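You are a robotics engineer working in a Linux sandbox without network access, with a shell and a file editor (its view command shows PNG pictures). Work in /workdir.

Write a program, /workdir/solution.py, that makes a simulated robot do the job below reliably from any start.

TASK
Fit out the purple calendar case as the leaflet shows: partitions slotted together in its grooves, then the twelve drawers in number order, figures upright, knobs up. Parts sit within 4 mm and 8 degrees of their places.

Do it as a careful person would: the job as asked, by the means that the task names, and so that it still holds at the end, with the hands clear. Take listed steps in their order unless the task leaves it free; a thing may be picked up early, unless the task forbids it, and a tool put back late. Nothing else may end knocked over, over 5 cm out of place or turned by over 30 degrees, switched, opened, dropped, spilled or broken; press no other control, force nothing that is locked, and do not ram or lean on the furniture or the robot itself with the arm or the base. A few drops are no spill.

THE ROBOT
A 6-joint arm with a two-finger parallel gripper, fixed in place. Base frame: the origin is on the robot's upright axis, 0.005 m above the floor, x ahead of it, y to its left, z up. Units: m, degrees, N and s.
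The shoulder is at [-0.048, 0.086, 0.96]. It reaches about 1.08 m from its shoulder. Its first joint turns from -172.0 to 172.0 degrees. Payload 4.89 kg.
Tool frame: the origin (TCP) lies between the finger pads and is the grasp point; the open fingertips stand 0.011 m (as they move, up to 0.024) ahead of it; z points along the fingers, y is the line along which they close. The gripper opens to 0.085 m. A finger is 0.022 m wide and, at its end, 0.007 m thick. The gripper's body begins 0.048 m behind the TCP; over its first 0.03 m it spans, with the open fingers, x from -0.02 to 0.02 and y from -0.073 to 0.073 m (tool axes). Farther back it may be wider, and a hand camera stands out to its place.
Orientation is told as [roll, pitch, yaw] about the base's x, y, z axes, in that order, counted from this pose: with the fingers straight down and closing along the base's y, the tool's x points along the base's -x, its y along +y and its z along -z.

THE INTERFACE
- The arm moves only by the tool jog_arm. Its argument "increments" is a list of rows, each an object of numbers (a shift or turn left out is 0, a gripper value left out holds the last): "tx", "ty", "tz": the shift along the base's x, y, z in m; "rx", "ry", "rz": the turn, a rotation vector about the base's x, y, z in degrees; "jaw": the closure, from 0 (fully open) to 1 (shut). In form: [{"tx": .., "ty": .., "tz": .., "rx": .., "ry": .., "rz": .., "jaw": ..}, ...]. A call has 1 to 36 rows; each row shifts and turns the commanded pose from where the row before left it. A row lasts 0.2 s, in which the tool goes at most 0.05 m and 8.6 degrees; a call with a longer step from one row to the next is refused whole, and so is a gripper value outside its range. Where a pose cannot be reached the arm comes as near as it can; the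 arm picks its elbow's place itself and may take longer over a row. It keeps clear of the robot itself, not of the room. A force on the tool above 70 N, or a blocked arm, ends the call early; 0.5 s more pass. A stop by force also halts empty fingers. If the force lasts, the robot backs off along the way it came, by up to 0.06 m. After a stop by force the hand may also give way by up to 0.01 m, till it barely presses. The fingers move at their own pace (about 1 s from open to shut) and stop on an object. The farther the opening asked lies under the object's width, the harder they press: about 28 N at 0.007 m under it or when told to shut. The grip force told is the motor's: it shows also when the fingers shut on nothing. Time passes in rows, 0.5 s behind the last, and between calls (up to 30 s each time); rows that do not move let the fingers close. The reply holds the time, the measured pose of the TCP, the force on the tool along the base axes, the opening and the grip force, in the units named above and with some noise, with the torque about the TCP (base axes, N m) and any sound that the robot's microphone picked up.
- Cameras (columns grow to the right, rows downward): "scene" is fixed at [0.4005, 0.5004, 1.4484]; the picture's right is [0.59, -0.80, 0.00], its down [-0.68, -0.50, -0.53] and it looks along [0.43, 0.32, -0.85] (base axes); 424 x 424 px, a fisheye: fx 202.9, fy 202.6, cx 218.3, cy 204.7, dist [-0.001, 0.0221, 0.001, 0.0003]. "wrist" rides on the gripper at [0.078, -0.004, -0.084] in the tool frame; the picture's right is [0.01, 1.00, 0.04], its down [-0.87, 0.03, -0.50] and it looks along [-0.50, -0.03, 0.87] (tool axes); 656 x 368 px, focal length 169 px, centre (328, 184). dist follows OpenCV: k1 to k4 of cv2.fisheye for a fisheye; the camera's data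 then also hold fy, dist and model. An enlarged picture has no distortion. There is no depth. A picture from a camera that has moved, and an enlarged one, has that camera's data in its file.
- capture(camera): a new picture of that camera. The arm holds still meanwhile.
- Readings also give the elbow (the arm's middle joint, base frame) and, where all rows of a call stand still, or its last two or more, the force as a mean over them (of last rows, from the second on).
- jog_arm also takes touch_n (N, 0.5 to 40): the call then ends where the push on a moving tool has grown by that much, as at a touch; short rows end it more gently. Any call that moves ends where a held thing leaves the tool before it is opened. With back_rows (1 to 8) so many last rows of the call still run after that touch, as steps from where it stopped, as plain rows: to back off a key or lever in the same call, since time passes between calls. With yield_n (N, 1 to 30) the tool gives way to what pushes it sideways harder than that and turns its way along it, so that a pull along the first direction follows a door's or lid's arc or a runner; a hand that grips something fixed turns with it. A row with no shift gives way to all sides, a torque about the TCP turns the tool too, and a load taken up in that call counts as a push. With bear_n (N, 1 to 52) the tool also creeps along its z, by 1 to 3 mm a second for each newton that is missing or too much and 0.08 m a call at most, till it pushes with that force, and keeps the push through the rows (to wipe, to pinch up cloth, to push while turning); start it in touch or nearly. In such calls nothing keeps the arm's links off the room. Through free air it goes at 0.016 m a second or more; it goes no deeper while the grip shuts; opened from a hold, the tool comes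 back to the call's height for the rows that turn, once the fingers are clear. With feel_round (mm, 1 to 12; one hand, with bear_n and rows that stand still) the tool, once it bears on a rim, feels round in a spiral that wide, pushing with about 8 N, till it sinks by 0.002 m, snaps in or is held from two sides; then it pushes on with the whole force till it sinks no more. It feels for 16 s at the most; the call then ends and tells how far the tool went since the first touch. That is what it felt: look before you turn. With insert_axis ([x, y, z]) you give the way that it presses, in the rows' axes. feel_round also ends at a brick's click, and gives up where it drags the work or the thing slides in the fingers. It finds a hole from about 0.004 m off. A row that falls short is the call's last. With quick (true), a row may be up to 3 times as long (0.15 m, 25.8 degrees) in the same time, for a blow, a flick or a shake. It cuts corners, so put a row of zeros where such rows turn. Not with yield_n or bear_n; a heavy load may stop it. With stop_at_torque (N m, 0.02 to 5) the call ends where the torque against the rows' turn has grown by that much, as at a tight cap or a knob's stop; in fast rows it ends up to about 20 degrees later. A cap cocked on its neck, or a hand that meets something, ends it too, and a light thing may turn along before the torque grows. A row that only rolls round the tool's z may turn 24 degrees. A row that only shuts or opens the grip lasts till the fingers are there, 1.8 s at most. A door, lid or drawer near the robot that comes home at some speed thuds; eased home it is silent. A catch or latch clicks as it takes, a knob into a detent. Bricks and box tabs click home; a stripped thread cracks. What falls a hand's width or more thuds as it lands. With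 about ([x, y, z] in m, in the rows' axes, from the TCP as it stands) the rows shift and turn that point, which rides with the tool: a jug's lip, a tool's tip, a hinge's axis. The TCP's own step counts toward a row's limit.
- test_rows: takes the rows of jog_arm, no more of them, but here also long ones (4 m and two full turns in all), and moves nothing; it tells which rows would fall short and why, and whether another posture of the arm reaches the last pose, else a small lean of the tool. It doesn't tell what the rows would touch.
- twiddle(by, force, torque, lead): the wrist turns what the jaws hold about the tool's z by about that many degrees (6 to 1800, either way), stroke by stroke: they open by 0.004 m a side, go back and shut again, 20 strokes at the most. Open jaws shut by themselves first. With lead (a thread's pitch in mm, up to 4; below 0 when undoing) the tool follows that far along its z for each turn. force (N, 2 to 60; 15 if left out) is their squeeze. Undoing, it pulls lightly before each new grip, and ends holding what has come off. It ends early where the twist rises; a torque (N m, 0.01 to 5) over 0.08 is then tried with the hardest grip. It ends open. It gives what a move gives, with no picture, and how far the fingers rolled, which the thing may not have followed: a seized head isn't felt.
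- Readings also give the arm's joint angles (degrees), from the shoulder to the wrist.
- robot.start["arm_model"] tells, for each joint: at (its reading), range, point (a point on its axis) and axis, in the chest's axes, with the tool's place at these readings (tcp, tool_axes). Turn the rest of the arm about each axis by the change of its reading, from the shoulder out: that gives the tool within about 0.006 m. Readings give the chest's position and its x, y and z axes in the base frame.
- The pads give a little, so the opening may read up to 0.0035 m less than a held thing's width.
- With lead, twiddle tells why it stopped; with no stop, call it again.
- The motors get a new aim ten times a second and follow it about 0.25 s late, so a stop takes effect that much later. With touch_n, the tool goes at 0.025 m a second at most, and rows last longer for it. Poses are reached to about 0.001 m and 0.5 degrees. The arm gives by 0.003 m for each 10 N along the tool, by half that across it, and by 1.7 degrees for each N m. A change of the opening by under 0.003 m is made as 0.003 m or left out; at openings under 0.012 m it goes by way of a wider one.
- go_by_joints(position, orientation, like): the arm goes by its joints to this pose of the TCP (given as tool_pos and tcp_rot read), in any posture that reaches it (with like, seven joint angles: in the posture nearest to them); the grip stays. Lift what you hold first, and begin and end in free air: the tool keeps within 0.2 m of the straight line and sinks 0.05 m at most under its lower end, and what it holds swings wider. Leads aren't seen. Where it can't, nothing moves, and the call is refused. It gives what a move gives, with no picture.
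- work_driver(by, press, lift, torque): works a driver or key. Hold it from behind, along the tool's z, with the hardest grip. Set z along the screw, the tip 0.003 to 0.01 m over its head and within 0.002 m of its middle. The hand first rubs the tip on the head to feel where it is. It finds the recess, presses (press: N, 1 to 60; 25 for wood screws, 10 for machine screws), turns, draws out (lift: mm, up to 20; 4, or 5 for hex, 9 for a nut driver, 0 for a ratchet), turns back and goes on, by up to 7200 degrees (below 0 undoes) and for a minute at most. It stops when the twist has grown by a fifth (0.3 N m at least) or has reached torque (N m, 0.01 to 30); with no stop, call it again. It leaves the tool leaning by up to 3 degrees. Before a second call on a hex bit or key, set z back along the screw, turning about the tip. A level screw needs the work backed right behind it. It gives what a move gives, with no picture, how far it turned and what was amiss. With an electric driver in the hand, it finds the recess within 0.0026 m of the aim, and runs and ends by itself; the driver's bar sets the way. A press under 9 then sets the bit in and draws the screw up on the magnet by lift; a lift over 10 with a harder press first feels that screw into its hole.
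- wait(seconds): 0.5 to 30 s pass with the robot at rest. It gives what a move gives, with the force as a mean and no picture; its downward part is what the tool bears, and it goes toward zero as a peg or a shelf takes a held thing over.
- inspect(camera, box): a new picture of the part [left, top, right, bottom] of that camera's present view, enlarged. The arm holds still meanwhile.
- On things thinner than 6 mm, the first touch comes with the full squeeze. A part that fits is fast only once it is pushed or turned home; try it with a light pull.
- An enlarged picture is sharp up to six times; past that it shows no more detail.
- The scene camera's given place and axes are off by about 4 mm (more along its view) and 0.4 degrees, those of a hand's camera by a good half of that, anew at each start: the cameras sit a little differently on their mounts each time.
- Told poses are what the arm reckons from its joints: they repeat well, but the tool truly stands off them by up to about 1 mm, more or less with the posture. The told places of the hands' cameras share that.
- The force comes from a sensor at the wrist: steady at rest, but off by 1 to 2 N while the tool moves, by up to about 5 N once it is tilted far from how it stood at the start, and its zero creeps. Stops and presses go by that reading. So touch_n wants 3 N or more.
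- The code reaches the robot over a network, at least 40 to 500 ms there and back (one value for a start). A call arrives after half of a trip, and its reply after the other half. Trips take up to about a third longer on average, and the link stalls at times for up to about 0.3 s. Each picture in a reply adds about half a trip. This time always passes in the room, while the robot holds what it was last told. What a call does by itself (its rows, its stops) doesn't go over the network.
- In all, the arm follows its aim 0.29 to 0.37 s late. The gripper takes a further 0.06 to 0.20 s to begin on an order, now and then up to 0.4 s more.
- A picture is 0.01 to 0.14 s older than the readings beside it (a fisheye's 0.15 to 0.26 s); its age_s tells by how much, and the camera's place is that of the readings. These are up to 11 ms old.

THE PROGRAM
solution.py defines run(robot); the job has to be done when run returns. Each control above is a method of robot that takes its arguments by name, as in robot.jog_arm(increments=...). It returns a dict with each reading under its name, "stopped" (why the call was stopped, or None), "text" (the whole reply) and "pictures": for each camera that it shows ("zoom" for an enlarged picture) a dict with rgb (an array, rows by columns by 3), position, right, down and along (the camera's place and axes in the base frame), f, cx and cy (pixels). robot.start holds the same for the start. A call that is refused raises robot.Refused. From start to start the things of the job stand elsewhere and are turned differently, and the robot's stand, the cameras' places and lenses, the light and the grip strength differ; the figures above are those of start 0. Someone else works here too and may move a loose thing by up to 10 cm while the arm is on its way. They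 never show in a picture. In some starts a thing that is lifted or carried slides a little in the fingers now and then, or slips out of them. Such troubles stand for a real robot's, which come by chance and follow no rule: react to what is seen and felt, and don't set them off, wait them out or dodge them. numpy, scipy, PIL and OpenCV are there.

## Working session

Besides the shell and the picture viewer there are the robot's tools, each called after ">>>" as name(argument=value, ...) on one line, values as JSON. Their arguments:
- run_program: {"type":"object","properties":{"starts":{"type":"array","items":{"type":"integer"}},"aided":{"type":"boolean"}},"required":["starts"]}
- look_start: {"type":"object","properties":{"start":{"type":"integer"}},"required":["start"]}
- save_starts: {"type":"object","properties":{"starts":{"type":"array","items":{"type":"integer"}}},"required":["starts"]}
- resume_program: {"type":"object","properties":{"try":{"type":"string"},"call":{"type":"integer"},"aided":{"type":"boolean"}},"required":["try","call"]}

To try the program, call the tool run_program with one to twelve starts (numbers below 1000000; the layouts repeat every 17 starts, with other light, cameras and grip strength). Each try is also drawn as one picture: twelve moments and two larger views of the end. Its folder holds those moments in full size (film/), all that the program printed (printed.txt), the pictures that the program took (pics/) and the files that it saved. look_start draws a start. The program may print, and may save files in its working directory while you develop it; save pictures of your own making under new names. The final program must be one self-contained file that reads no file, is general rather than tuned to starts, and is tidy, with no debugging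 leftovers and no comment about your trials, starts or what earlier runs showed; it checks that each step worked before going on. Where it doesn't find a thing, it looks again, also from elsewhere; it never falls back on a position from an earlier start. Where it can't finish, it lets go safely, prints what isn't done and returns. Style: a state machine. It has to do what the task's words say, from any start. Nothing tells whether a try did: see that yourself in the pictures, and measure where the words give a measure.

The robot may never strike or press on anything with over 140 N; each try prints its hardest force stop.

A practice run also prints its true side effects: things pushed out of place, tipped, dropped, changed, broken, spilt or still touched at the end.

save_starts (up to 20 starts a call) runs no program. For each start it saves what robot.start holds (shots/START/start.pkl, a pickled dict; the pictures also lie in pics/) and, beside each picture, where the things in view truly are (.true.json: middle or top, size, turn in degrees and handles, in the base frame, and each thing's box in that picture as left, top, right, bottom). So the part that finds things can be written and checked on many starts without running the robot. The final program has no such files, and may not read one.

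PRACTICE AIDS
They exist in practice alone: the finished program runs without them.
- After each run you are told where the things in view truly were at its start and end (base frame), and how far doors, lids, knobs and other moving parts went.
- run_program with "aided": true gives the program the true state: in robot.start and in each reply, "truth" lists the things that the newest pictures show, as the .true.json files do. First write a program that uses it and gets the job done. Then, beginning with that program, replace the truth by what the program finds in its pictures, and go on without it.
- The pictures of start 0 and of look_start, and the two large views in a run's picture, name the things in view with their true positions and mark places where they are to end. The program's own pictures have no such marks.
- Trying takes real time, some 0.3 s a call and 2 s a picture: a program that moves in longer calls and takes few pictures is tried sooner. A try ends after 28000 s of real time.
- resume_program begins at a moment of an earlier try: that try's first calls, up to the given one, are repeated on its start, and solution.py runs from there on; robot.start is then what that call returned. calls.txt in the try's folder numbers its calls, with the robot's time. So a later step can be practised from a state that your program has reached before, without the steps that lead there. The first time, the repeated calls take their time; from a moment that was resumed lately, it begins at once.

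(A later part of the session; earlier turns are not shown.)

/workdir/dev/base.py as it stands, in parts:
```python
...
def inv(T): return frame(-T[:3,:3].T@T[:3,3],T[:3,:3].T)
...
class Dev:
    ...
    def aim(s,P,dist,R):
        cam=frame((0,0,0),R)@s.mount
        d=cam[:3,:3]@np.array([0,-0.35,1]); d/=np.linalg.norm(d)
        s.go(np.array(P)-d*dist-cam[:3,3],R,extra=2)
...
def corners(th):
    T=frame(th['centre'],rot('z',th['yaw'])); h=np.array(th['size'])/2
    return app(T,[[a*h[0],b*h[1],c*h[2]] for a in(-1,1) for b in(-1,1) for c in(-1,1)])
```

View /workdir/pics/m.png

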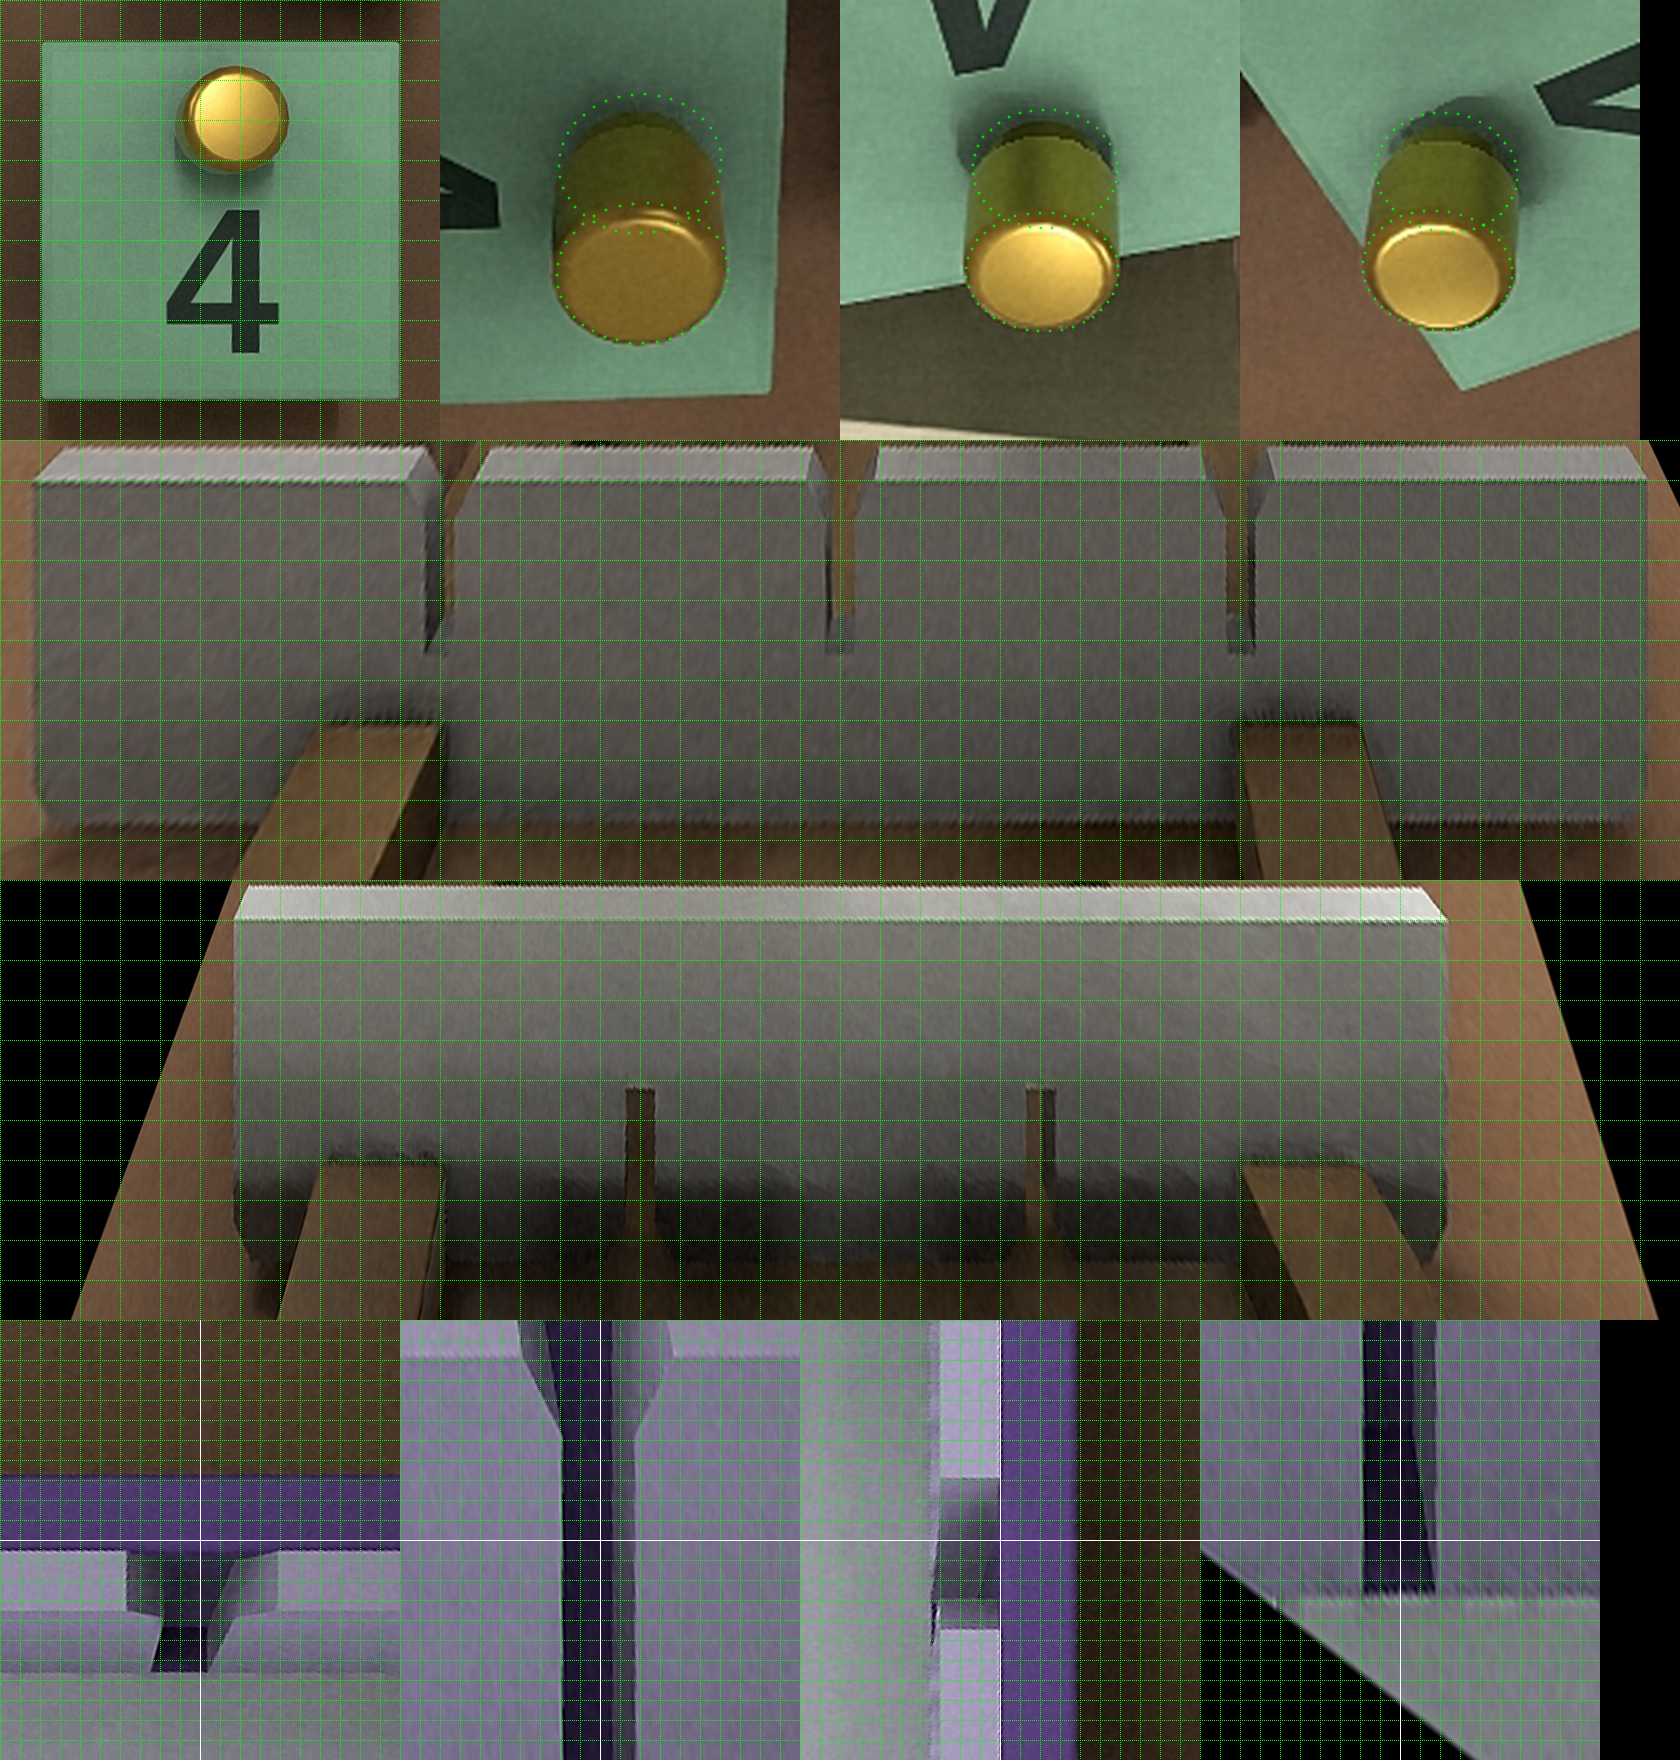

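```bash
mkdir -p /workdir/src && cd /workdir
cat > src/10_head.py <<'EOF'
"""Fits out the calendar case: two long partitions, three short ones, then drawers 1 to 12."""
from collections import namedtuple
from itertools import product

import cv2
import numpy as np
from scipy import ndimage, optimize
from scipy.spatial.transform import Rotation

# The kit's proportions, in units of a fiftieth of the cell pitch. The unit's length is measured.
PITCH = 50.0
CASE_HALF = np.array([105.3, 80.3])
CASE_WALL = 3.75
CASE_LINER = 3.05
CASE_HEIGHT = 47.0
DEPTH = 42.7
BOARD = 3.0
LONG, SHORT = 201.8, 151.7
DRAWER = 44.75
KNOB_AT, KNOB_RADIUS, KNOB_HEIGHT = 12.0, 6.0, 14.2
RACK_BASE = 5.8

# The hand, in metres.
FULL_GAP = 0.085
TIP = 0.024
DOWN = np.diag([-1.0, 1.0, -1.0])
UP = np.array([0.0, 0.0, 1.0])


# ---------------------------------------------------------------- frames

def frame(position=(0, 0, 0), axes=None):
    T = np.eye(4)
    T[:3, 3] = position
    if axes is not None:
        T[:3, :3] = axes
    return T


def turn(axes, degrees):
    return Rotation.from_euler(axes, degrees, degrees=True).as_matrix()


def spin(vector):
    """Rotation matrix of a rotation vector in degrees."""
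    return cv2.Rodrigues(np.radians(np.asarray(vector, float)))[0]


def spin_of(axes):
    return Rotation.from_matrix(axes).as_rotvec(degrees=True)


def nudge(x):
    return frame(x[:3], spin(x[3:6]))


def inverse(T):
    return np.linalg.inv(T)


def apply(T, points):
    return np.asarray(points, float) @ T[:3, :3].T + T[:3, 3]


def raised(T, height):
    return frame(UP * height) @ T


def at_height(T, z):
    return raised(T, z - T[2, 3])


def heading(T):
    return np.degrees(np.arctan2(T[1, 0], T[0, 0]))


def lean(T):
    """Angle between a frame's z and the vertical."""
    return np.degrees(np.arccos(np.clip(T[2, 2], -1, 1)))


def flat(x, y, z, yaw):
    return frame((x, y, z), turn("z", yaw))


def wrap(degrees, period=360.0):
    return (degrees + period / 2) % period - period / 2


def unit_vector(v):
    return v / (np.linalg.norm(v, axis=-1, keepdims=True) + 1e-12)


def apart(A, B):
    """Distance and angle between two frames."""
    return np.linalg.norm(A[:3, 3] - B[:3, 3]), np.linalg.norm(spin_of(A[:3, :3] @ B[:3, :3].T))


def hand_axes(yaw, tilt=(0.0, 0.0)):
    """The tool's axes: fingers down, turned by yaw, then tilted by a level rotation vector."""
    return spin([tilt[0], tilt[1], 0]) @ turn("z", yaw) @ DOWN


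def yaw_and_tilt(axes):
    pivot = np.cross(-UP, axes[:, 2])
    tilt = unit_vector(pivot) * np.degrees(np.arctan2(np.linalg.norm(pivot), -axes[2, 2]))
    return heading(spin(-tilt) @ axes @ DOWN), tilt[:2]


def box_corners(low, high):
    return np.array(list(product(*zip(low, high))), float)


class Trouble(Exception):
    """A step didn't work out."""
EOF
cat > src/20_arm.py <<'EOF'
# ---------------------------------------------------------------- the arm

class Arm:
    """Moves the tool to poses, and knows which poses can be reached."""

    def __init__(self, robot):
        self.robot = robot
        self.reading = robot.start
        self.aim = self.pose
        model = robot.start["arm_model"]
        point, across = np.array(model["point"]), np.array(model["axis"][1])

        def in_plane(v):
            return np.linalg.norm(v - across * (v @ across))

        self.pivot = point[0] + robot.start["chest position"]
        self.span = in_plane(point[3] - point[1]) + in_plane(point[4] - point[3])
        self.side_step = (point[5] - point[0]) @ across
        self.wrist_link = abs((point[6] - point[5]) @ model["axis"][5])
        self.hand_link = abs((model["tcp"] - point[5]) @ model["axis"][6])

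    @property
    def pose(self):
        return frame(self.reading["tool_pos"], turn("xyz", self.reading["tcp_rot"]) @ DOWN)

    @property
    def gap(self):
        return self.reading["finger_gap"]

    @property
    def force(self):
        return np.array(self.reading["contact_force"])

    def posture(self, T):
        """For a tool pose: the length that the arm has to spare, its first and its last joint."""
        wrist = T[:3, 3] - self.hand_link * T[:3, 2] - self.pivot
        radius = max(np.hypot(wrist[0], wrist[1]), 0.2)
        first = np.arctan2(wrist[1], wrist[0]) - np.arcsin(self.side_step / radius)
        across = np.array([-np.sin(first), np.cos(first), 0])
        inward = np.cross(across, T[:3, 2])
        stretch = np.linalg.norm(wrist + self.wrist_link * unit_vector(inward) - self.side_step * across)
        last = np.arctan2(np.cross(inward, T[:3, 0]) @ T[:3, 2], inward @ T[:3, 0])
        cramped = radius < 0.3 or stretch < 0.22 or np.linalg.norm(inward) < 0.35
        return -1.0 if cramped else self.span - stretch, np.degrees(first), np.degrees(last)

    def reaches(self, *poses, spare=0.006):
        return all(s >= spare and abs(last) < 166 for s, _, last in map(self.posture, poses))

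    def way(self, start, goal, step):
        """Poses from start to goal, eased at both ends, turning the way that the last joint allows."""
        ends = []
        for T in (start, goal):
            yaw, tilt = yaw_and_tilt(T[:3, :3])
            _, first, last = self.posture(T)
            ends.append(np.r_[T[:3, 3], first - last + wrap(yaw - first + last), tilt])
        change = ends[1] - ends[0]
        steps = max(np.linalg.norm(change[:3]) / step, (abs(change[3]) + np.linalg.norm(change[4:])) / 8.0)
        pace = np.ones(1) if steps < 0.4 else np.r_[0.35, 0.7, np.ones(max(0, int(steps - 1.1))), 0.7, 0.35]
        values = ends[0] + np.outer(np.cumsum(pace) / pace.sum(), change)
        return [frame(v[:3], hand_axes(v[3], v[4:])) for v in values]

    def jog(self, rows, **options):
        self.reading = self.robot.jog_arm(increments=rows, **options)
        return self.reading["stopped"]

    def move(self, *goals, step=0.04, rest=1, **options):
        """Goes through the goals in turn. Returns why it stopped short, or None."""
        poses = [self.aim]
        for goal in goals:
            poses += self.way(poses[-1], goal, step)
        rows = []
        for a, b in zip(poses, poses[1:] + [poses[-1]] * rest):
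            values = np.r_[b[:3, 3] - a[:3, 3], spin_of(b[:3, :3] @ a[:3, :3].T)]
            rows.append(dict(zip(("tx", "ty", "tz", "rx", "ry", "rz"), values.tolist())))
        for first in range(0, len(rows), 36):
            stopped = self.jog(rows[first:first + 36], **options)
            if stopped:
                self.aim = self.pose
                return stopped
        self.aim = poses[-1]
        return None

    def settle(self, goal, within=0.0004, tries=4):
        """Moves to the goal and takes up the joints' play, till the pose that is read agrees with it."""
        self.move(goal)
        for _ in range(tries):
            error = goal[:3, 3] - self.pose[:3, 3]
            if np.linalg.norm(error[:2]) < within:
                break
            self.move(frame(0.7 * error) @ self.aim)

    def set_gap(self, gap):
        self.jog([{"jaw": float(np.clip(1 - gap / FULL_GAP, 0, 1))}])

    def rest(self, seconds=0.5):
        self.reading = self.robot.wait(seconds=seconds)
        return self.force
EOF
cat > src/30_eye.py <<'EOF'
# ---------------------------------------------------------------- the hand camera

def camera_frame(picture):
    axes = np.column_stack([picture["right"], picture["down"], picture["along"]])
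    return frame(picture["position"], Rotation.from_matrix(axes).as_matrix())


def tip_length(gap):
    """How far the fingertips stand ahead of the TCP; the fingers swing on links."""
    return TIP - 0.013 * (max(gap - 0.01, 0) / 0.075) ** 2


def hand_hulls(gap):
    """Convex pieces of the gripper, as corner points in the tool frame."""
    tip, inner = tip_length(gap), gap / 2 - 0.0008
    hulls = [box_corners((-0.03, -0.05, -0.075), (0.03, 0.05, -0.05))]
    pad = box_corners((-0.012, inner, tip - 0.04), (0.012, inner + 0.009, tip + 0.0008))
    joint = box_corners((-0.019, inner, tip - 0.052), (0.019, inner + 0.026, tip - 0.039))
    back = box_corners((-0.009, inner, tip - 0.04), (0.009, inner + 0.016, tip - 0.008))
    knuckle = box_corners((-0.021, 0.0, -0.06), (0.021, 0.075, -0.045))
    for side in (1, -1):
        hulls += [piece * (1, side, 1) for piece in (pad, np.vstack([back, joint]), np.vstack([joint, knuckle]))]
    return hulls


class View:
    """One picture, with the camera's place and a mask of what the hand hides."""

    def __init__(self, eye, picture):
        self.eye = eye
        self.told = camera_frame(picture)
        self.f = picture["f"]
        self.centre = np.array([picture["cx"], picture["cy"]]) - 0.5
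        self.image = cv2.GaussianBlur(picture["rgb"].astype(np.float32), (0, 0), 0.7)
        self.open = np.ones(self.image.shape[:2], np.uint8)
        for hull in hand_hulls(eye.arm.gap):
            self.hide(apply(self.tool, hull))

    @property
    def pose(self):
        return self.told @ self.eye.correction

    @property
    def tool(self):
        return self.told @ inverse(self.eye.mount)

    def pixels(self, in_camera):
        return in_camera[..., :2] / np.maximum(in_camera[..., 2:], 0.005) * self.f + self.centre

    def project(self, points):
        return self.pixels(apply(inverse(self.pose), points))

    def hide(self, corners):
        cv2.fillConvexPoly(self.open, cv2.convexHull(np.round(self.project(corners)).astype(np.int32)), 0)

    def shows(self, pixels):
        return sample(self.open, pixels, cv2.INTER_NEAREST) > 0

    def colours(self, points):
        """The colours at points of the room, and whether the picture shows each."""
        pixels = self.project(points)
        return sample(self.image, pixels), self.shows(pixels)

    def on_plane(self, pixels, z):
        pixels = np.asarray(pixels, float)
        rays = np.c_[(pixels - self.centre) / self.f, np.ones(len(pixels))] @ self.pose[:3, :3].T
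        return self.pose[:3, 3] + rays * (z - self.pose[2, 3]) / rays[:, 2:]


def sample(image, pixels, how=cv2.INTER_LINEAR):
    """The image's values at an array of (column, row) places; zero outside it."""
    count = pixels.size // 2
    grid = np.zeros((count // 1024 + 1, 1024, 2), np.float32)
    grid.reshape(-1, 2)[:count] = np.clip(pixels.reshape(-1, 2), -9, 9999)
    values = cv2.remap(image, grid, None, how)
    return values.reshape(-1, *image.shape[2:])[:count].reshape(pixels.shape[:-1] + image.shape[2:])


class Eye:
    """The hand camera. Its told place on the hand is put right by `correction`."""

    def __init__(self, robot, arm):
        self.robot, self.arm = robot, arm
        picture = robot.start["pictures"]["wrist"]
        self.f = picture["f"]
        self.centre = np.array([picture["cx"], picture["cy"]])
        self.size = np.array(picture["rgb"].shape[1::-1], float)
        self.mount = inverse(arm.pose) @ camera_frame(picture)
        self.mounts = [self.mount]
        self.correction = np.eye(4)

    def look(self, points=None, margin=6):
        """A picture enlarged to hold these points of the room, or the whole view."""
        low, high = np.zeros(2), self.size
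        if points is not None:
            seen = apply(inverse(self.arm.pose @ self.mount @ self.correction), points)
            pixels = seen[:, :2] / np.maximum(seen[:, 2:], 0.01) * self.f + self.centre
            low, high = np.clip([pixels.min(0) - margin, pixels.max(0) + margin], 0, self.size)
            half = self.size / 2 * np.clip(((high - low) / self.size).max(), 1 / 6, 1)
            middle = np.clip((low + high) / 2, half, self.size - half)
            low, high = middle - half, middle + half
        box = np.round(np.r_[low, high]).astype(int).tolist()
        picture = self.robot.inspect(camera="wrist", box=box)["pictures"]["zoom"]
        self.mounts.append(inverse(self.arm.pose) @ camera_frame(picture))
        mean = np.median(self.mounts, axis=0)
        self.mount = frame(mean[:3, 3], Rotation.from_matrix(mean[:3, :3]).as_matrix())
        return View(self, picture)

    def facing(self, point, distance, axes):
        """The tool pose with these axes that has the point in view, clear of the fingers."""
        camera = frame(axes=axes) @ self.mount
        ray = camera[:3, :3] @ unit_vector(np.array([0, -0.3, 1]))
        return frame(np.asarray(point) - ray * distance - camera[:3, 3], axes)
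EOF
cat > src/40_fit.py <<'EOF'
# ---------------------------------------------------------------- fitting outlines to pictures
# An outline has a row for each point on an edge: its place, the edge's direction, the direction in
# which the picture gets brighter (zero if unknown), and the normals of the two faces that meet there.

Fit = namedtuple("Fit", "pose quality")


def edge(a, b, count, faces=(UP, UP), brighter=(0, 0, 0)):
    a, b = np.asarray(a, float), np.asarray(b, float)
    places = a + np.outer((np.arange(count) + 0.5) / count, b - a)
    return np.hstack([places, np.tile(np.r_[unit_vector(b - a), brighter, faces[0], faces[1]], (count, 1))])


def box_outline(half, counts):
    """The twelve edges of a box that hangs below the origin."""
    rows, axes = [], np.eye(3)
    for i, a, b in product(range(3), (-1, 1), (-1, 1)):
        faces = axes[(i + 1) % 3] * a, axes[(i + 2) % 3] * b
        middle, along = (faces[0] + faces[1] - UP) * half, axes[i] * half * 0.92
        rows.append(edge(middle - along, middle + along, counts[i], faces))
    return np.vstack(rows)


def case_outline():
    """The rim: where the dark wall meets the light liner, and the mouths of the grooves."""
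    rows = []
    for axis, side in product((0, 1), (-1, 1)):
        out, along, cells = np.eye(3)[axis] * side, np.eye(3)[1 - axis], 3 + axis
        wall = out * (CASE_HALF[axis] - CASE_WALL)
        for k in range(cells):
            middle = wall + along * (k - (cells - 1) / 2) * PITCH
            rows.append(edge(middle - 19 * along, middle + 19 * along, 10, brighter=-out))
            for end in (-1, 1):
                if 0 <= k + end < cells:
                    mouth = middle + along * end * (PITCH / 2 - 3.8)
                    rows.append(edge(mouth, mouth - out * CASE_LINER, 1, brighter=-along * end))
    return np.vstack(rows)


def drawer_outline():
    return box_outline(np.array([DRAWER, DRAWER, DEPTH]) / 2, (14, 14, 10))


def slots_of(length):
    return PITCH * (np.array([-1.0, 0.0, 1.0]) if length == LONG else np.array([-0.5, 0.5]))


def partition_outline(length):
    """The board's edges without the slots' mouths and the cut lower corners."""
    rows = box_outline(np.array([length, BOARD, DEPTH]) / 2, (48, 3, 10))
    x, z = rows[:, 0], rows[:, 2]
    slotted_side = z > -1 if length == LONG else z < 1 - DEPTH
    mouth = slotted_side & (np.abs(x[:, None] - slots_of(length)).min(1) < 6)
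    return rows[~mouth & ~((np.abs(x) > length / 2 - 4) & (z < 6 - DEPTH))]


def scaled(outline, unit):
    return np.hstack([outline[:, :3] * unit, outline[:, 3:]])


def in_sight(outline, to_camera):
    """Which points lie on edges that face the camera; takes one transform or a stack of them."""
    sight = unit_vector(inverse(to_camera)[..., None, :3, 3] - outline[:, :3])
    return np.maximum((sight * outline[:, 9:12]).sum(-1), (sight * outline[:, 12:15]).sum(-1)) > 0.07


def find_edges(view, to_camera, outline, reach):
    """Looks across each edge for the step in colour.

    Returns the points in sight, the edges' normals in the picture, where along these the steps lie,
    and whether there was a step at all."""
    rows = outline[in_sight(outline, to_camera)]
    seen = apply(to_camera, rows[:, :3])
    at = view.pixels(seen)
    along = unit_vector(view.pixels(apply(to_camera, rows[:, :3] + 1e-4 * rows[:, 3:6])) - at)
    normal = along[:, ::-1] * (1, -1)
    brighter = view.pixels(apply(to_camera, rows[:, :3] + 1e-4 * rows[:, 6:9])) - at
    sign = np.sign(np.round((brighter * normal).sum(1), 9))[:, None]
    radius = np.clip(reach * view.f / np.maximum(seen[:, 2:], 0.05), 2, 60)
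    widest = np.ceil(radius.max(initial=2)) + 1
    offsets = np.arange(-widest, widest + 0.1, 0.5)
    across = at[:, None] + normal[:, None] * offsets[:, None]
    profile = np.mean([sample(view.image, across + along[:, None] * k) for k in (-2, -1, 0, 1, 2)], axis=0)
    slope = profile[:, 2:] - profile[:, :-2]
    step = np.where(sign == 0, np.linalg.norm(slope, axis=2), np.maximum(slope.sum(2) * sign, 0) / 1.7)
    offsets, before, here, after = offsets[2:-2], step[:, :-2], step[:, 1:-1], step[:, 2:]
    usable = (here >= before) & (here > after) & (np.abs(offsets) <= radius) & view.shows(across[:, 2:-2])
    merit = usable * np.sqrt(here) * (1 - 0.5 * (offsets / radius) ** 2)
    best = np.arange(len(at)), merit.argmax(1)
    bend = np.minimum(before[best] - 2 * here[best] + after[best], -1e-6)
    found = (at * normal).sum(1) + offsets[best[1]] + np.clip(0.25 * (before[best] - after[best]) / bend, -0.5, 0.5)
    distinct = usable[best] & (here[best] > 2.5)
    shown = view.shows(at + 2 * normal) & view.shows(at - 2 * normal)
    return rows[shown, :3], normal[shown], found[shown], distinct[shown]


def fit_outline(views, outline, place, spread, reaches):
    """Finds the values x for which place(x, i), the transform to camera i, lays the outline on its edges.

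    The values are drawn toward zero according to their spread. Returns them and the share of the
    points in sight that lie on an edge."""
    spread = np.asarray(spread, float)
    x = np.zeros(len(spread))
    for reach in reaches:
        marks = [find_edges(view, place(x, i), outline, reach) for i, view in enumerate(views)]
        distinct = np.concatenate([mark[3] for mark in marks])
        if distinct.sum() < 12:
            return x, 0.0

        def misses(values):
            return np.concatenate([(view.pixels(apply(place(values, i), points)) * normal).sum(1) - found
                                   for i, (view, (points, normal, found, _)) in enumerate(zip(views, marks))])

        slopes = np.column_stack([(misses(x + d) - misses(x)) / 1e-4 for d in np.diag(spread) * 1e-4])
        for _ in range(6):
            miss = misses(x)
            noise = max(0.25, 1.5 * np.median(np.abs(miss[distinct])))
            weight = distinct / (1 + (miss / (2 * noise)) ** 2) ** 2 / (8 * noise ** 2)
            normal_matrix = slopes.T @ (slopes * weight[:, None]) + np.eye(len(x))
            x = x - spread * np.linalg.solve(normal_matrix, slopes.T @ (weight * miss) + x / spread)
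    return x, float(np.mean(distinct & (np.abs(misses(x)) < 1.2)))


def fit_pose(views, outline, guess, spread, reaches):
    """Refines a thing's pose. The spread is given along and about its own axes."""
    cameras = [inverse(view.pose) for view in views]

    def place(x, i):
        shift = x[3 + 3 * i:6 + 3 * i] if i else np.zeros(3)
        return cameras[i] @ frame(shift) @ guess @ nudge(x)

    x, quality = fit_outline(views, outline, place, np.r_[spread, [0.0003] * 3 * (len(views) - 1)], reaches)
    return Fit(guess @ nudge(x), quality)


def edge_scores(view, outline, poses, blur):
    """For each of many poses, how well the outline lies on edges of the picture (0 to 1)."""
    to_camera = inverse(view.pose) @ poses
    sigma = max(0.8, blur * view.f / np.median(to_camera[:, 2, 3]))
    smooth = cv2.GaussianBlur(view.image, (0, 0), 1.0)
    gx, gy = (cv2.Sobel(smooth, cv2.CV_32F, *order, scale=1 / 8) for order in ((1, 0), (0, 1)))
    doubled = np.dstack([(gx * gx - gy * gy).sum(2), 2 * (gx * gy).sum(2)])
    doubled /= np.linalg.norm(doubled, axis=2, keepdims=True) + 9.0
    doubled = cv2.GaussianBlur(doubled, (0, 0), sigma) * np.float32(max(1.0, sigma / 2))
    turned = to_camera[:, :3, :3].transpose(0, 2, 1)
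    seen = outline[:, :3] @ turned + to_camera[:, None, :3, 3]
    at = view.pixels(seen)
    tx, ty = np.moveaxis(unit_vector(view.pixels(seen + 1e-4 * outline[:, 3:6] @ turned) - at), -1, 0)
    values = sample(doubled, at)
    agreement = np.clip(values[..., 0] * (ty * ty - tx * tx) - 2 * values[..., 1] * tx * ty, 0, 1)
    shown = in_sight(outline, to_camera) & view.shows(at)
    return (agreement * shown).sum(1) / (shown.sum(1) + 0.05 * len(outline))


def poses_around(guess, *ranges):
    """All poses that lie off the guess by the given shifts and turns, along and about its own axes."""
    x = np.stack(np.meshgrid(*ranges, indexing="ij"), -1).reshape(-1, 6)
    steps = np.tile(np.eye(4), (len(x), 1, 1))
    steps[:, :3, 3] = x[:, :3]
    steps[:, :3, :3] = Rotation.from_rotvec(x[:, 3:], degrees=True).as_matrix()
    return guess @ steps


def either_way(limit, step):
    count = int(round(limit / step))
    return np.arange(-count, count + 1) * step
EOF
cat > build.py <<'EOF'
import glob,sys
src='\n\n'.join(open(f).read().rstrip('\n')+'\n' for f in sorted(glob.glob('/workdir/src/*.py')))
open('/workdir/dev/sol.py','w').write(src)
if len(sys.argv)>1 and sys.argv[1]=='final': open('/workdir/solution.py','w').write(src)
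elif len(sys.argv)>1:
    open('/workdir/solution.py','w').write(src+'\n\n'+'\n\n'.join(open(f).read() for f in sys.argv[1:]))
EOF
cat > dev/exp1.py <<'EOF'
import pickle,time
np.set_printoptions(suppress=True,linewidth=200,precision=2)
def mm(T): return np.r_[T[:3,3]*1000,spin_of(T[:3,:3])]
class Spy:
    def __init__(s,robot): s.r=robot; s.start=robot.start; s.Refused=robot.Refused; s.truth=robot.start.get('truth'); s.n=0
    def __getattr__(s,name):
        def f(**k):
            r=getattr(s.r,name)(**k); s.n+=1
            if r.get('truth'): s.truth=r['truth']
            if r['stopped']: print('   [call',s.n,'stopped:',r['stopped'],r.get('contact_force'),r.get('moment'),r.get('finger_gap'),']')
            if 'sound' in r['text'] or 'heard' in r['text']: print('   [',s.n,[l for l in r['text'].split('\n') if 'sound' in l or 'heard' in l],']')
            return r
        return f
def run(robot):
    robot=Spy(robot); arm=Arm(robot); eye=Eye(robot,arm); tr=robot.truth
    cs=tr[0]; u=cs['size'][0]/210.6; case=flat(*cs['centre'][:2],cs['foot_top_z'][1],cs['yaw'])
    rim=lambda: apply(case,box_corners(np.r_[-CASE_HALF,0],np.r_[CASE_HALF,0])*u)
    views=[]
    for yaw,tilt,d in [(0,(0,22),.3),(0,(0,-20),.22),(80,(0,0),.22),(-80,(0,0),.22)]:
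        arm.move(eye.facing(case[:3,3],d,hand_axes(yaw,tilt))); views.append(eye.look(rim()))
    out=scaled(case_outline(),u)
    def place(x,i): return inverse(frame(x[11+3*i:14+3*i])@views[i].told@nudge(x[5:11]))@case@flat(*x[:4])@np.diag([1+x[4]]*3+[1])
    x,q=fit_outline(views,out,place,[.02]*3+[5,.05]+[.002]*3+[.25]*3+[.0002]*12,[.006,.003,.0015,.001])
    case=case@flat(*x[:4]); u*=1+x[4]; eye.correction=nudge(x[5:11]); print('calib',q,mm(case),u*210600,mm(eye.correction),cs['size'])
    out=scaled(case_outline(),u); table=case[2,3]-CASE_HEIGHT*u
    def see_case(hide=None):
        v=eye.look(rim())
        if hide is not None: v.hide(hide)
        f=fit_pose([v],out,case,[.005,.005,.001,.1,.1,3],[.004,.002,.001]); print('   case',round(f.quality,2),mm(inverse(case)@f.pose)); return f.pose
    def insert(target,hold):
        goal=target@inverse(hold)
        arm.settle(raised(goal,DEPTH*u+.003)); off=arm.aim[:3,3]-raised(goal,DEPTH*u+.003)[:3,3]
        print('   above',mm(inverse(target)@arm.pose@hold),arm.force)
        s=arm.move(raised(arm.aim,-DEPTH*u-.005),step=.005,touch_n=4)
        print('   down',robot.n,mm(inverse(target)@arm.pose@hold),arm.force,arm.reading['moment'])
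        return (arm.pose@hold)[2,3]-target[2,3]
    safe=case[2,3]+0.1
    for k in range(1,6):
        th=robot.truth[k]; L=LONG if k<3 else SHORT; po=scaled(partition_outline(L),u)
        P=flat(*th['centre'][:2],th['foot_top_z'][1],th['yaw']); box=box_corners((-L/2,-BOARD/2,-DEPTH),(L/2,BOARD/2,0))*u
        seat=flat(0,(25 if k==1 else -25)*u,0,0) if k<3 else flat((k-4)*50*u,0,0,90)
        vs=[]
        for tilt in [(0,10),(0,-25)]:
            T=eye.facing(P[:3,3],.2,hand_axes(wrap(th['yaw']+90,180),tilt))
            if arm.reaches(T): arm.move(T); vs.append(eye.look(apply(P,box)))
        f=fit_pose(vs,po,P,[.005,.005,.003,3,.5,3],[.0015,.001,.0007]); print('part',k,f.quality,mm(inverse(P)@f.pose)); P=f.pose
        opts=[]
        for tilt,off,side,flip in product(range(-50,51,5),(-.03,0,.03) if k>2 else (-.016,.016),(0,180),(0,180)):
            G=frame((off,0,-.016))@frame(axes=turn('y',tilt)@hand_axes(side))@frame((0,0,-TIP))
            if G[2,0]<-.2: continue
            A=P@G; B=case@seat@flat(0,0,0,flip)@G
            if arm.reaches(A,raised(A,.08),B,raised(B,.08)): opts.append((abs(tilt)+abs(off)*500+abs(arm.posture(B)[2])*.02+abs(arm.posture(A)[2]-arm.posture(B)[2])*.01,tilt,off,side,flip,G))
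        if not opts: print('unreachable'); continue
        _,tilt,off,side,flip,G=min(opts,key=lambda o:o[0]); print('   grasp',tilt,off,side,flip)
        arm.move(at_height(P@G,safe)); arm.set_gap(.022); arm.settle(raised(P@G,.03)); arm.move(raised(arm.aim,-.03),step=.005,touch_n=5); arm.set_gap(0)
        hold=inverse(arm.pose)@P; print('   gap',arm.gap,arm.reading['gripper_force'],arm.force,mm(G@hold))
        hold=inverse(G)@frame((G@hold)[:3,3]*[1,0,1])
        def inhand():
            v=eye.look(apply(arm.pose@hold,box[1::2])); f=fit_pose([v],po[po[:,2]>-.001],v.tool@hold,[.003,.002,.003,.5,3,2],[.002,.001,.0005]); print('   hand',robot.n,round(f.quality,2),mm(inverse(v.tool@hold)@f.pose),arm.gap, np.array(robot.truth[k]['centre'])*1000-apply(v.tool@hold,[0,0,-DEPTH*u/2])*1000,robot.truth[k]['tilt'])
        inhand()
        arm.move(raised(arm.aim,.02),at_height(arm.aim,safe),step=.02); inhand()
        S=seat@flat(0,0,0,flip)
        arm.move(at_height(case@S@G,safe),raised(case@S@G,.06)); inhand()
        if arm.gap<0.0005: print('LOST',robot.truth[k]); arm.set_gap(.03); continue
        case=see_case(apply(arm.pose@hold,box))
        left=insert(case@S,hold)
        if left>.002:
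            arm.move(raised(arm.aim,-left-.002),step=.005,touch_n=12); print('   again',mm(inverse(case@S)@arm.pose@hold),arm.force,arm.reading['moment'])
        arm.set_gap(.018); arm.move(at_height(arm.aim,safe)); case=see_case()
        print('   true',apply(inverse(case@S),robot.truth[k]['centre'])*1000+[0,0,DEPTH*u*500],robot.truth[k]['tilt'])
    do=scaled(drawer_outline(),u); box=box_corners((-DRAWER/2,-DRAWER/2,-DEPTH),(DRAWER/2,DRAWER/2,0))*u
    for n in range(1,11):
        th=robot.truth[5+n]; P=flat(*th['centre'][:2],table+DEPTH*u,th['yaw']); seat=flat(((n-1)%4-1.5)*50*u,(1-(n-1)//4)*50*u,0,0)
        opts=[]
        for yaw,tilt in product(range(0,360,15),(0,-10,-20,-30)):
            G=frame((0,KNOB_AT*u,.002+.011*np.sin(np.radians(-tilt))))@frame(axes=turn('yz',(tilt,yaw))@DOWN)@frame((0,0,-TIP))
            A=P@G; B=case@seat@G
            if arm.reaches(A,raised(A,.08),B,raised(B,.08)): opts.append((abs(tilt)*1000+1.5*yaw_and_tilt(A[:3,:3])[0]**2+yaw_and_tilt(B[:3,:3])[0]**2,yaw,tilt,G))
        if not opts: print('unreachable'); continue
        _,yaw,tilt,G=min(opts,key=lambda o:o[0]); print('drawer',n,yaw,tilt)
        arm.set_gap(.034)
        for it in range(2):
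            arm.move(at_height(P@G,safe),raised(P@G,.035))
            v=eye.look(apply(P,box)); t2=robot.truth[5+n]
            if np.linalg.norm(np.array(t2['centre'][:2])-P[:2,3])>.003: print('MOVED',th,t2); P=flat(*t2['centre'][:2],table+DEPTH*u,t2['yaw'])
            else: break
        f=fit_pose([v],do,P,[.005,.005,.002,.1,.1,3],[.003,.0015,.0007]); print('   see',round(f.quality,2),mm(inverse(P)@f.pose)); P=f.pose
        arm.settle(raised(P@G,.018)); arm.move(raised(arm.aim,-.018),step=.005,touch_n=5); arm.set_gap(0)
        hold=inverse(arm.pose)@P; print('   gap',arm.gap,arm.reading['gripper_force'],arm.force,mm(G@hold))
        def inhand():
            v=eye.look(apply(arm.pose@hold,box)); f=fit_pose([v],do,v.tool@hold,[.003,.003,.003,4,4,4],[.004,.002,.001,.0005]); print('   hand',robot.n,round(f.quality,2),mm(inverse(v.tool@hold)@f.pose),arm.gap,robot.truth[5+n]['tilt']); return inverse(v.tool)@f.pose
        arm.move(at_height(arm.aim,safe),step=.03); hold=inhand()
        arm.move(at_height(case@seat@inverse(hold),safe)); hold=inhand()
        if arm.gap<0.004: print('LOST',robot.truth[5+n]); continue
        case=see_case(apply(arm.pose@hold,box))
        left=insert(case@seat,hold)
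        arm.set_gap(.03); arm.move(at_height(arm.aim,safe)); eye.look(rim())
        print('   true',apply(inverse(case@seat),robot.truth[5+n]['centre'])*1000+[0,0,(DEPTH-KNOB_HEIGHT)*u*500],robot.truth[5+n]['tilt'],'LEFT' if left>.002 else '')
    for a,b in zip(tr,robot.truth):
        if a is tr[0]: print(a,b)
    print(' '*3000)
EOF
python3 build.py dev/exp1.py
```

```text
(no output)
```

>>> run_program(starts=[2], aided=true)

```text
start 2: the program ran to its end; ended at 629 s after 342 calls; force stops 0; side effects: none; picture: runs/008_start2/film.png
truly, at the start (base frame, m): purple calendar case middle [0.676, 0.22, 0.772], turned -174.0 degrees; long partition middle [0.563, 0.46, 0.776], turned -68.0 degrees; long partition middle [0.606, 0.477, 0.776], turned -68.0 degrees; short partition middle [0.649, 0.494, 0.776], turned 112.0 degrees; short partition middle [0.691, 0.511, 0.776], turned 112.0 degrees; short partition middle [0.734, 0.529, 0.776], turned 112.0 degrees; day one drawer middle [0.805, -0.096, 0.777], turned 99.0 degrees; day two drawer middle [0.653, -0.135, 0.777], turned 125.0 degrees; day three drawer middle [0.487, -0.179, 0.777], turned 141.0 degrees; day four drawer middle [0.587, 0.061, 0.777], turned -155.0 degrees; day five drawer middle [0.499, 0.193, 0.777], turned 148.0 degrees; day six drawer middle [0.577, -0.043, 0.777], turned -100.0 degrees; day seven drawer middle [0.56, -0.198, 0.777], turned -58.0 degrees; day eight drawer middle [0.497, 0.321, 0.777], turned -81.0 degrees; day nine drawer middle [0.473, -0.067, 0.777], turned -146.0 degrees; day ten drawer middle [0.474, 0.066, 0.777], turned -76.0 degrees
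truly, at the end (base frame, m): purple calendar case middle [0.677, 0.22, 0.772], turned -174.0 degrees; long partition middle [0.68, 0.195, 0.774], turned -174.0 degrees; long partition middle [0.674, 0.246, 0.774], turned -174.0 degrees; short partition middle [0.729, 0.225, 0.774], turned 96.0 degrees; short partition middle [0.677, 0.221, 0.774], turned 96.0 degrees; short partition middle [0.625, 0.215, 0.774], turned 96.0 degrees; day one drawer middle [0.76, 0.176, 0.781], turned -174.0 degrees; day two drawer middle [0.709, 0.171, 0.781], turned -174.0 degrees; day three drawer middle [0.657, 0.166, 0.781], turned -173.0 degrees; day four drawer middle [0.604, 0.161, 0.781], turned -174.0 degrees; day five drawer middle [0.754, 0.228, 0.781], turned -174.0 degrees; day six drawer middle [0.703, 0.223, 0.781], turned -174.0 degrees; day seven drawer middle [0.653, 0.217, 0.781], turned -174.0 degrees; day eight drawer middle [0.599, 0.212, 0.781], turned -174.0 degrees; day nine drawer middle [0.749, 0.281, 0.781], turned -175.0 degrees; day ten drawer middle [0.696, 0.275, 0.781], turned -174.0 degrees
```

```bash
cd /workdir; cat runs/008_start2/printed.txt | head -90
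```

```text
calib 0.99375 [ 675.86  220.34  796.74   -0.     -0.   -173.97] 220.29755644175998 [ 0.59 -1.18 -1.79 -0.12 -0.06 -0.13] [0.22, 0.168, 0.049]
part 1 0.9608695652173913 [ 0.07 -0.02  0.12 -0.19  0.12  0.02]
   grasp 0 -0.016 180 0
   gap 0.0032 37.7 [0.2 0.6 0.7] [ 0.6  -0.2  -0.68  0.01  0.12  0.02]
   hand 22 1.0 [-0.04  0.19  1.69 -0.   -1.4  -0.17] 0.0032 [ 0.13 -0.05  0.27] 0
   hand 24 1.0 [-0.03  0.07  1.56 -0.   -1.22 -0.11] 0.0032 [ 0.43 -0.27 -0.42] 0
   hand 26 1.0 [ 0.    0.05 -0.48  0.   -0.49 -0.13] 0.0032 [ 0.81 -0.78  0.02] 0
   case 1.0 [-0.28  0.01  0.03 -0.01 -0.03 -0.02]
   above [ 0.17 -0.67 48.32 -0.19 -0.17 -0.01] [ 0.5  0.4 -0.1]
   down 33 [-0.17 -0.7  -0.71 -0.19 -0.07  0.09] [-0.4  0.   1.4] [-0.04, -0.03, 0.02]
   case 1.0 [-0.36 -0.08 -0.1  -0.01 -0.01 -0.02]
   true [ 0.25  0.46 -0.32] 0
part 2 0.9652173913043478 [-0.5  -0.29 -0.2  -0.14  0.12  0.01]
   grasp 0 -0.016 180 0
   gap 0.0032 37.4 [0.8 0.7 0.7] [-0.1   0.56 -0.4  -0.04  0.12  0.11]
   hand 49 1.0 [-0.08  0.2   2.32 -0.   -1.81 -0.12] 0.0032 [ 0.13 -0.21  0.57] 0
   hand 51 1.0 [-0.04  0.09  1.79 -0.   -1.27 -0.14] 0.0032 [ 0.18 -0.21  0.44] 0
   hand 53 1.0 [ 0.    0.03 -0.18  0.   -0.67 -0.08] 0.0032 [-0.21 -0.52  0.08] 0
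   case 0.99 [ 0.19 -0.14  0.23  0.02 -0.01  0.03]
   above [ 0.14  0.15 47.85  0.1  -0.15 -0.12] [ 0.1  0.9 -0.1]
   down 58 [ 0.55 -0.17 -1.17  0.1  -0.05 -0.02] [-0.2  0.2  0.6] [-0.03, -0.05, 0.01]
   case 1.0 [ 0.35  0.3  -0.01  0.   -0.01 -0.  ]
   true [ 0.23  0.25 -0.56] 0
part 3 0.950381679389313 [ 0.6  -0.15  0.08  0.17 -0.1  -0.01]
   grasp 0 0 0 180
   gap 0.0032 38.2 [0.7 0.4 0.9] [-0.59  0.06 -0.12 -0.23 -0.1   0.19]
   hand 75 1.0 [ 0.25 -0.12  3.57  0.    2.91 -0.04] 0.0032 [ 0.05 -0.49  0.17] 0
   hand 77 1.0 [ 0.35 -0.11  2.18  0.    1.87 -0.11] 0.0032 [-0.11 -0.46  0.55] 0
   hand 79 0.97 [-0.4  -0.07  1.76  0.    1.11 -0.07] 0.0032 [-0.17 -0.13  0.38] 0
   case 0.99 [ 0.   -0.5  -0.48  0.06  0.02 -0.04]
   above [-0.7  -0.31 47.7   0.17  0.04 -0.09] [0.  0.3 0.1]
   [call 86 stopped: stopped in row 13: the force on the tool changed by as much as was asked; the commanded pose now lies on the row's line, as far along as the tool got [0.6, 0.7, 0.1] [-0.09, 0.1, 0.0] 0.0032 ]
   down 86 [-0.56 -0.35 -0.3   0.17  0.04 -0.09] [0.6 0.7 0.1] [-0.09, 0.1, 0.0]
   case 0.99 [-0.54 -0.2  -0.25  0.    0.01 -0.1 ]
   true [-1.3   0.59  0.19] 0
part 4 0.91875 [ 0.97 -0.16  0.12  0.2  -0.04 -0.06]
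   grasp 0 0 0 180
   gap 0.0032 37.8 [-0.1  0.4  0.6] [-0.35 -0.07 -0.28  0.   -0.24  0.04]
   hand 97 0.97 [-0.48 -0.18  2.96  0.    2.39 -0.11] 0.0032 [ 0.27 -0.53  0.1 ] 0
   hand 99 1.0 [ 0.37 -0.1   1.99  0.    1.93 -0.08] 0.0032 [ 0.88 -0.65  0.29] 1
   hand 101 1.0 [-0.41 -0.15  1.62  0.    0.93 -0.14] 0.0032 [-0.19 -0.72 -0.21] 0
   case 0.99 [-0.08  0.08  0.68  0.01  0.   -0.01]
   above [-0.34 -0.14 47.78  0.18 -0.27  0.12] [ 0.6 -0.2  0.2]
   down 105 [ 0.08 -0.1  -0.52  0.18  0.03  0.12] [0.  1.3 2.8] [-0.24, 0.01, 0.01]
   case 1.0 [ 0.04  0.06 -0.23  0.    0.01 -0.01]
   true [-0.9  -0.43 -0.28] 0
part 5 0.93125 [ 0.13  0.39 -0.04  0.18 -0.07 -0.01]
   grasp 0 0 0 180
   gap 0.0032 38.1 [ 0.2  0.6 -0.1] [ 0.42 -0.3  -0.34 -0.12 -0.17  0.09]
   hand 118 1.0 [ 0.4  -0.14  3.47  0.    2.98 -0.08] 0.0032 [ 0.93 -0.93  0.4 ] 0
   hand 120 1.0 [-0.51 -0.11  2.33  0.    1.89 -0.1 ] 0.0032 [-0.16  0.29  0.21] 0
   hand 122 0.97 [-0.66 -0.11  1.76  0.    1.01 -0.11] 0.0032 [-0.3  -0.75  0.05] 0
   case 1.0 [-0.31 -0.21  0.08  0.   -0.01  0.01]
   above [-0.18 -0.46 47.66  0.18  0.13  0.22] [ 0.2  0.7 -0.5]
   down 129 [-0.11 -0.48 -0.84  0.18  0.03  0.22] [0.6 0.1 2. ] [0.08, 0.09, -0.01]
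   case 1.0 [-0.44  0.01 -0.1   0.01  0.02  0.03]
   true [-0.72  0.26 -0.25] 0
drawer 1 225 0
   see 0.91 [ 0.4  -0.15  0.14 -0.04 -0.02 -0.3 ]
   gap 0.0129 42.9 [ 0.5 -0.3  0.2] [-0.72 -0.69 -0.22 -0.04  0.27  0.  ]
   hand 144 0.93 [-0.02  0.35  0.03 -0.04  0.02  0.24] 0.0129 0
   hand 146 0.89 [ 0.01  0.11 -0.13 -0.08 -0.02 -0.02] 0.0129 0
   case 1.0 [ 0.15  0.2   0.4  -0.06  0.01 -0.03]
   above [ 0.51 -0.71 47.92 -0.11 -0.24 -0.17] [ 0.2  0.3 -0.4]
   [call 153 stopped: stopped in row 13: the force on the tool changed by as much as was asked; the commanded pose now lies on the row's line, as far along as the tool got [0.8, 0.4, 0.9] [-0.04, 0.08, -0.01] 0.0129 ]
   down 153 [ 0.75  0.04 -0.78 -0.11 -0.1  -0.17] [0.8 0.4 0.9] [-0.04, 0.08, -0.01]
   true [ 0.59  0.9  -1.14] 0 
drawer 2 210 0
   see 0.94 [ 0.07 -0.92  0.02 -0.04  0.   -0.37]
   gap 0.0129 43.3 [0.6 0.  0. ] [ 0.17  0.45 -0.18  0.13  0.1   0.13]
   hand 165 0.9 [-0.25  0.36  0.3  -0.77  0.09 -0.08] 0.0129 0
   hand 167 0.8 [ 0.08  0.03  0.08 -0.06 -0.04  0.05] 0.0129 1
   case 1.0 [ 0.09 -0.06 -0.04 -0.03 -0.    0.  ]
   above [-0.27  0.08 47.79  0.08 -0.   -0.18] [ 0.2  0.7 -0.2]
   down 172 [-0.33  0.43 -0.48 -0.05  0.04 -0.19] [-0.4 -0.1  2.6] [-0.05, 0.04, 0.0]
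   true [-0.56  0.72 -1.05] 0 
drawer 3 195 0
   see 0.95 [ 0.12 -0.38  0.05  0.02  0.02  0.1 ]
   gap 0.0129 42.5 [0.1 0.2 0.6] [-0.39 -0.26 -0.06  0.24 -0.02  0.1 ]
   hand 186 0.95 [ 0.12  0.62  0.52  0.13 -0.12  0.  ] 0.0129 1
   hand 188 0.93 [-0.1  -0.18 -0.24  0.28 -0.1  -0.02] 0.0129 0
   case 1.0 [-0.11  0.2  -0.38 -0.   -0.02  0.04]
   above [ 0.29 -0.78 47.74 -0.19 -0.16 -0.15] [ 0.8  0.5 -0.8]
   down 195 [-0.35 -0.72  0.05 -0.22 -0.06 -0.15] [-0.9  0.3  2.6] [-0.02, 0.0, 0.0]
   true [-0.48  0.14 -0.66] 0 
drawer 4 165 0
   see 0.99 [ 0.08 -0.68  0.16  0.01  0.01  0.12]
   gap 0.0129 43.3 [0.3 0.1 0.5] [ 0.04  0.67 -0.19 -0.03  0.23  0.02]
   hand 207 1.0 [-0.19 -0.42  0.07  0.23 -0.04 -0.09] 0.0129 0
   hand 209 1.0 [ 0.    0.1   0.03 -0.24  0.05 -0.15] 0.0129 1
```

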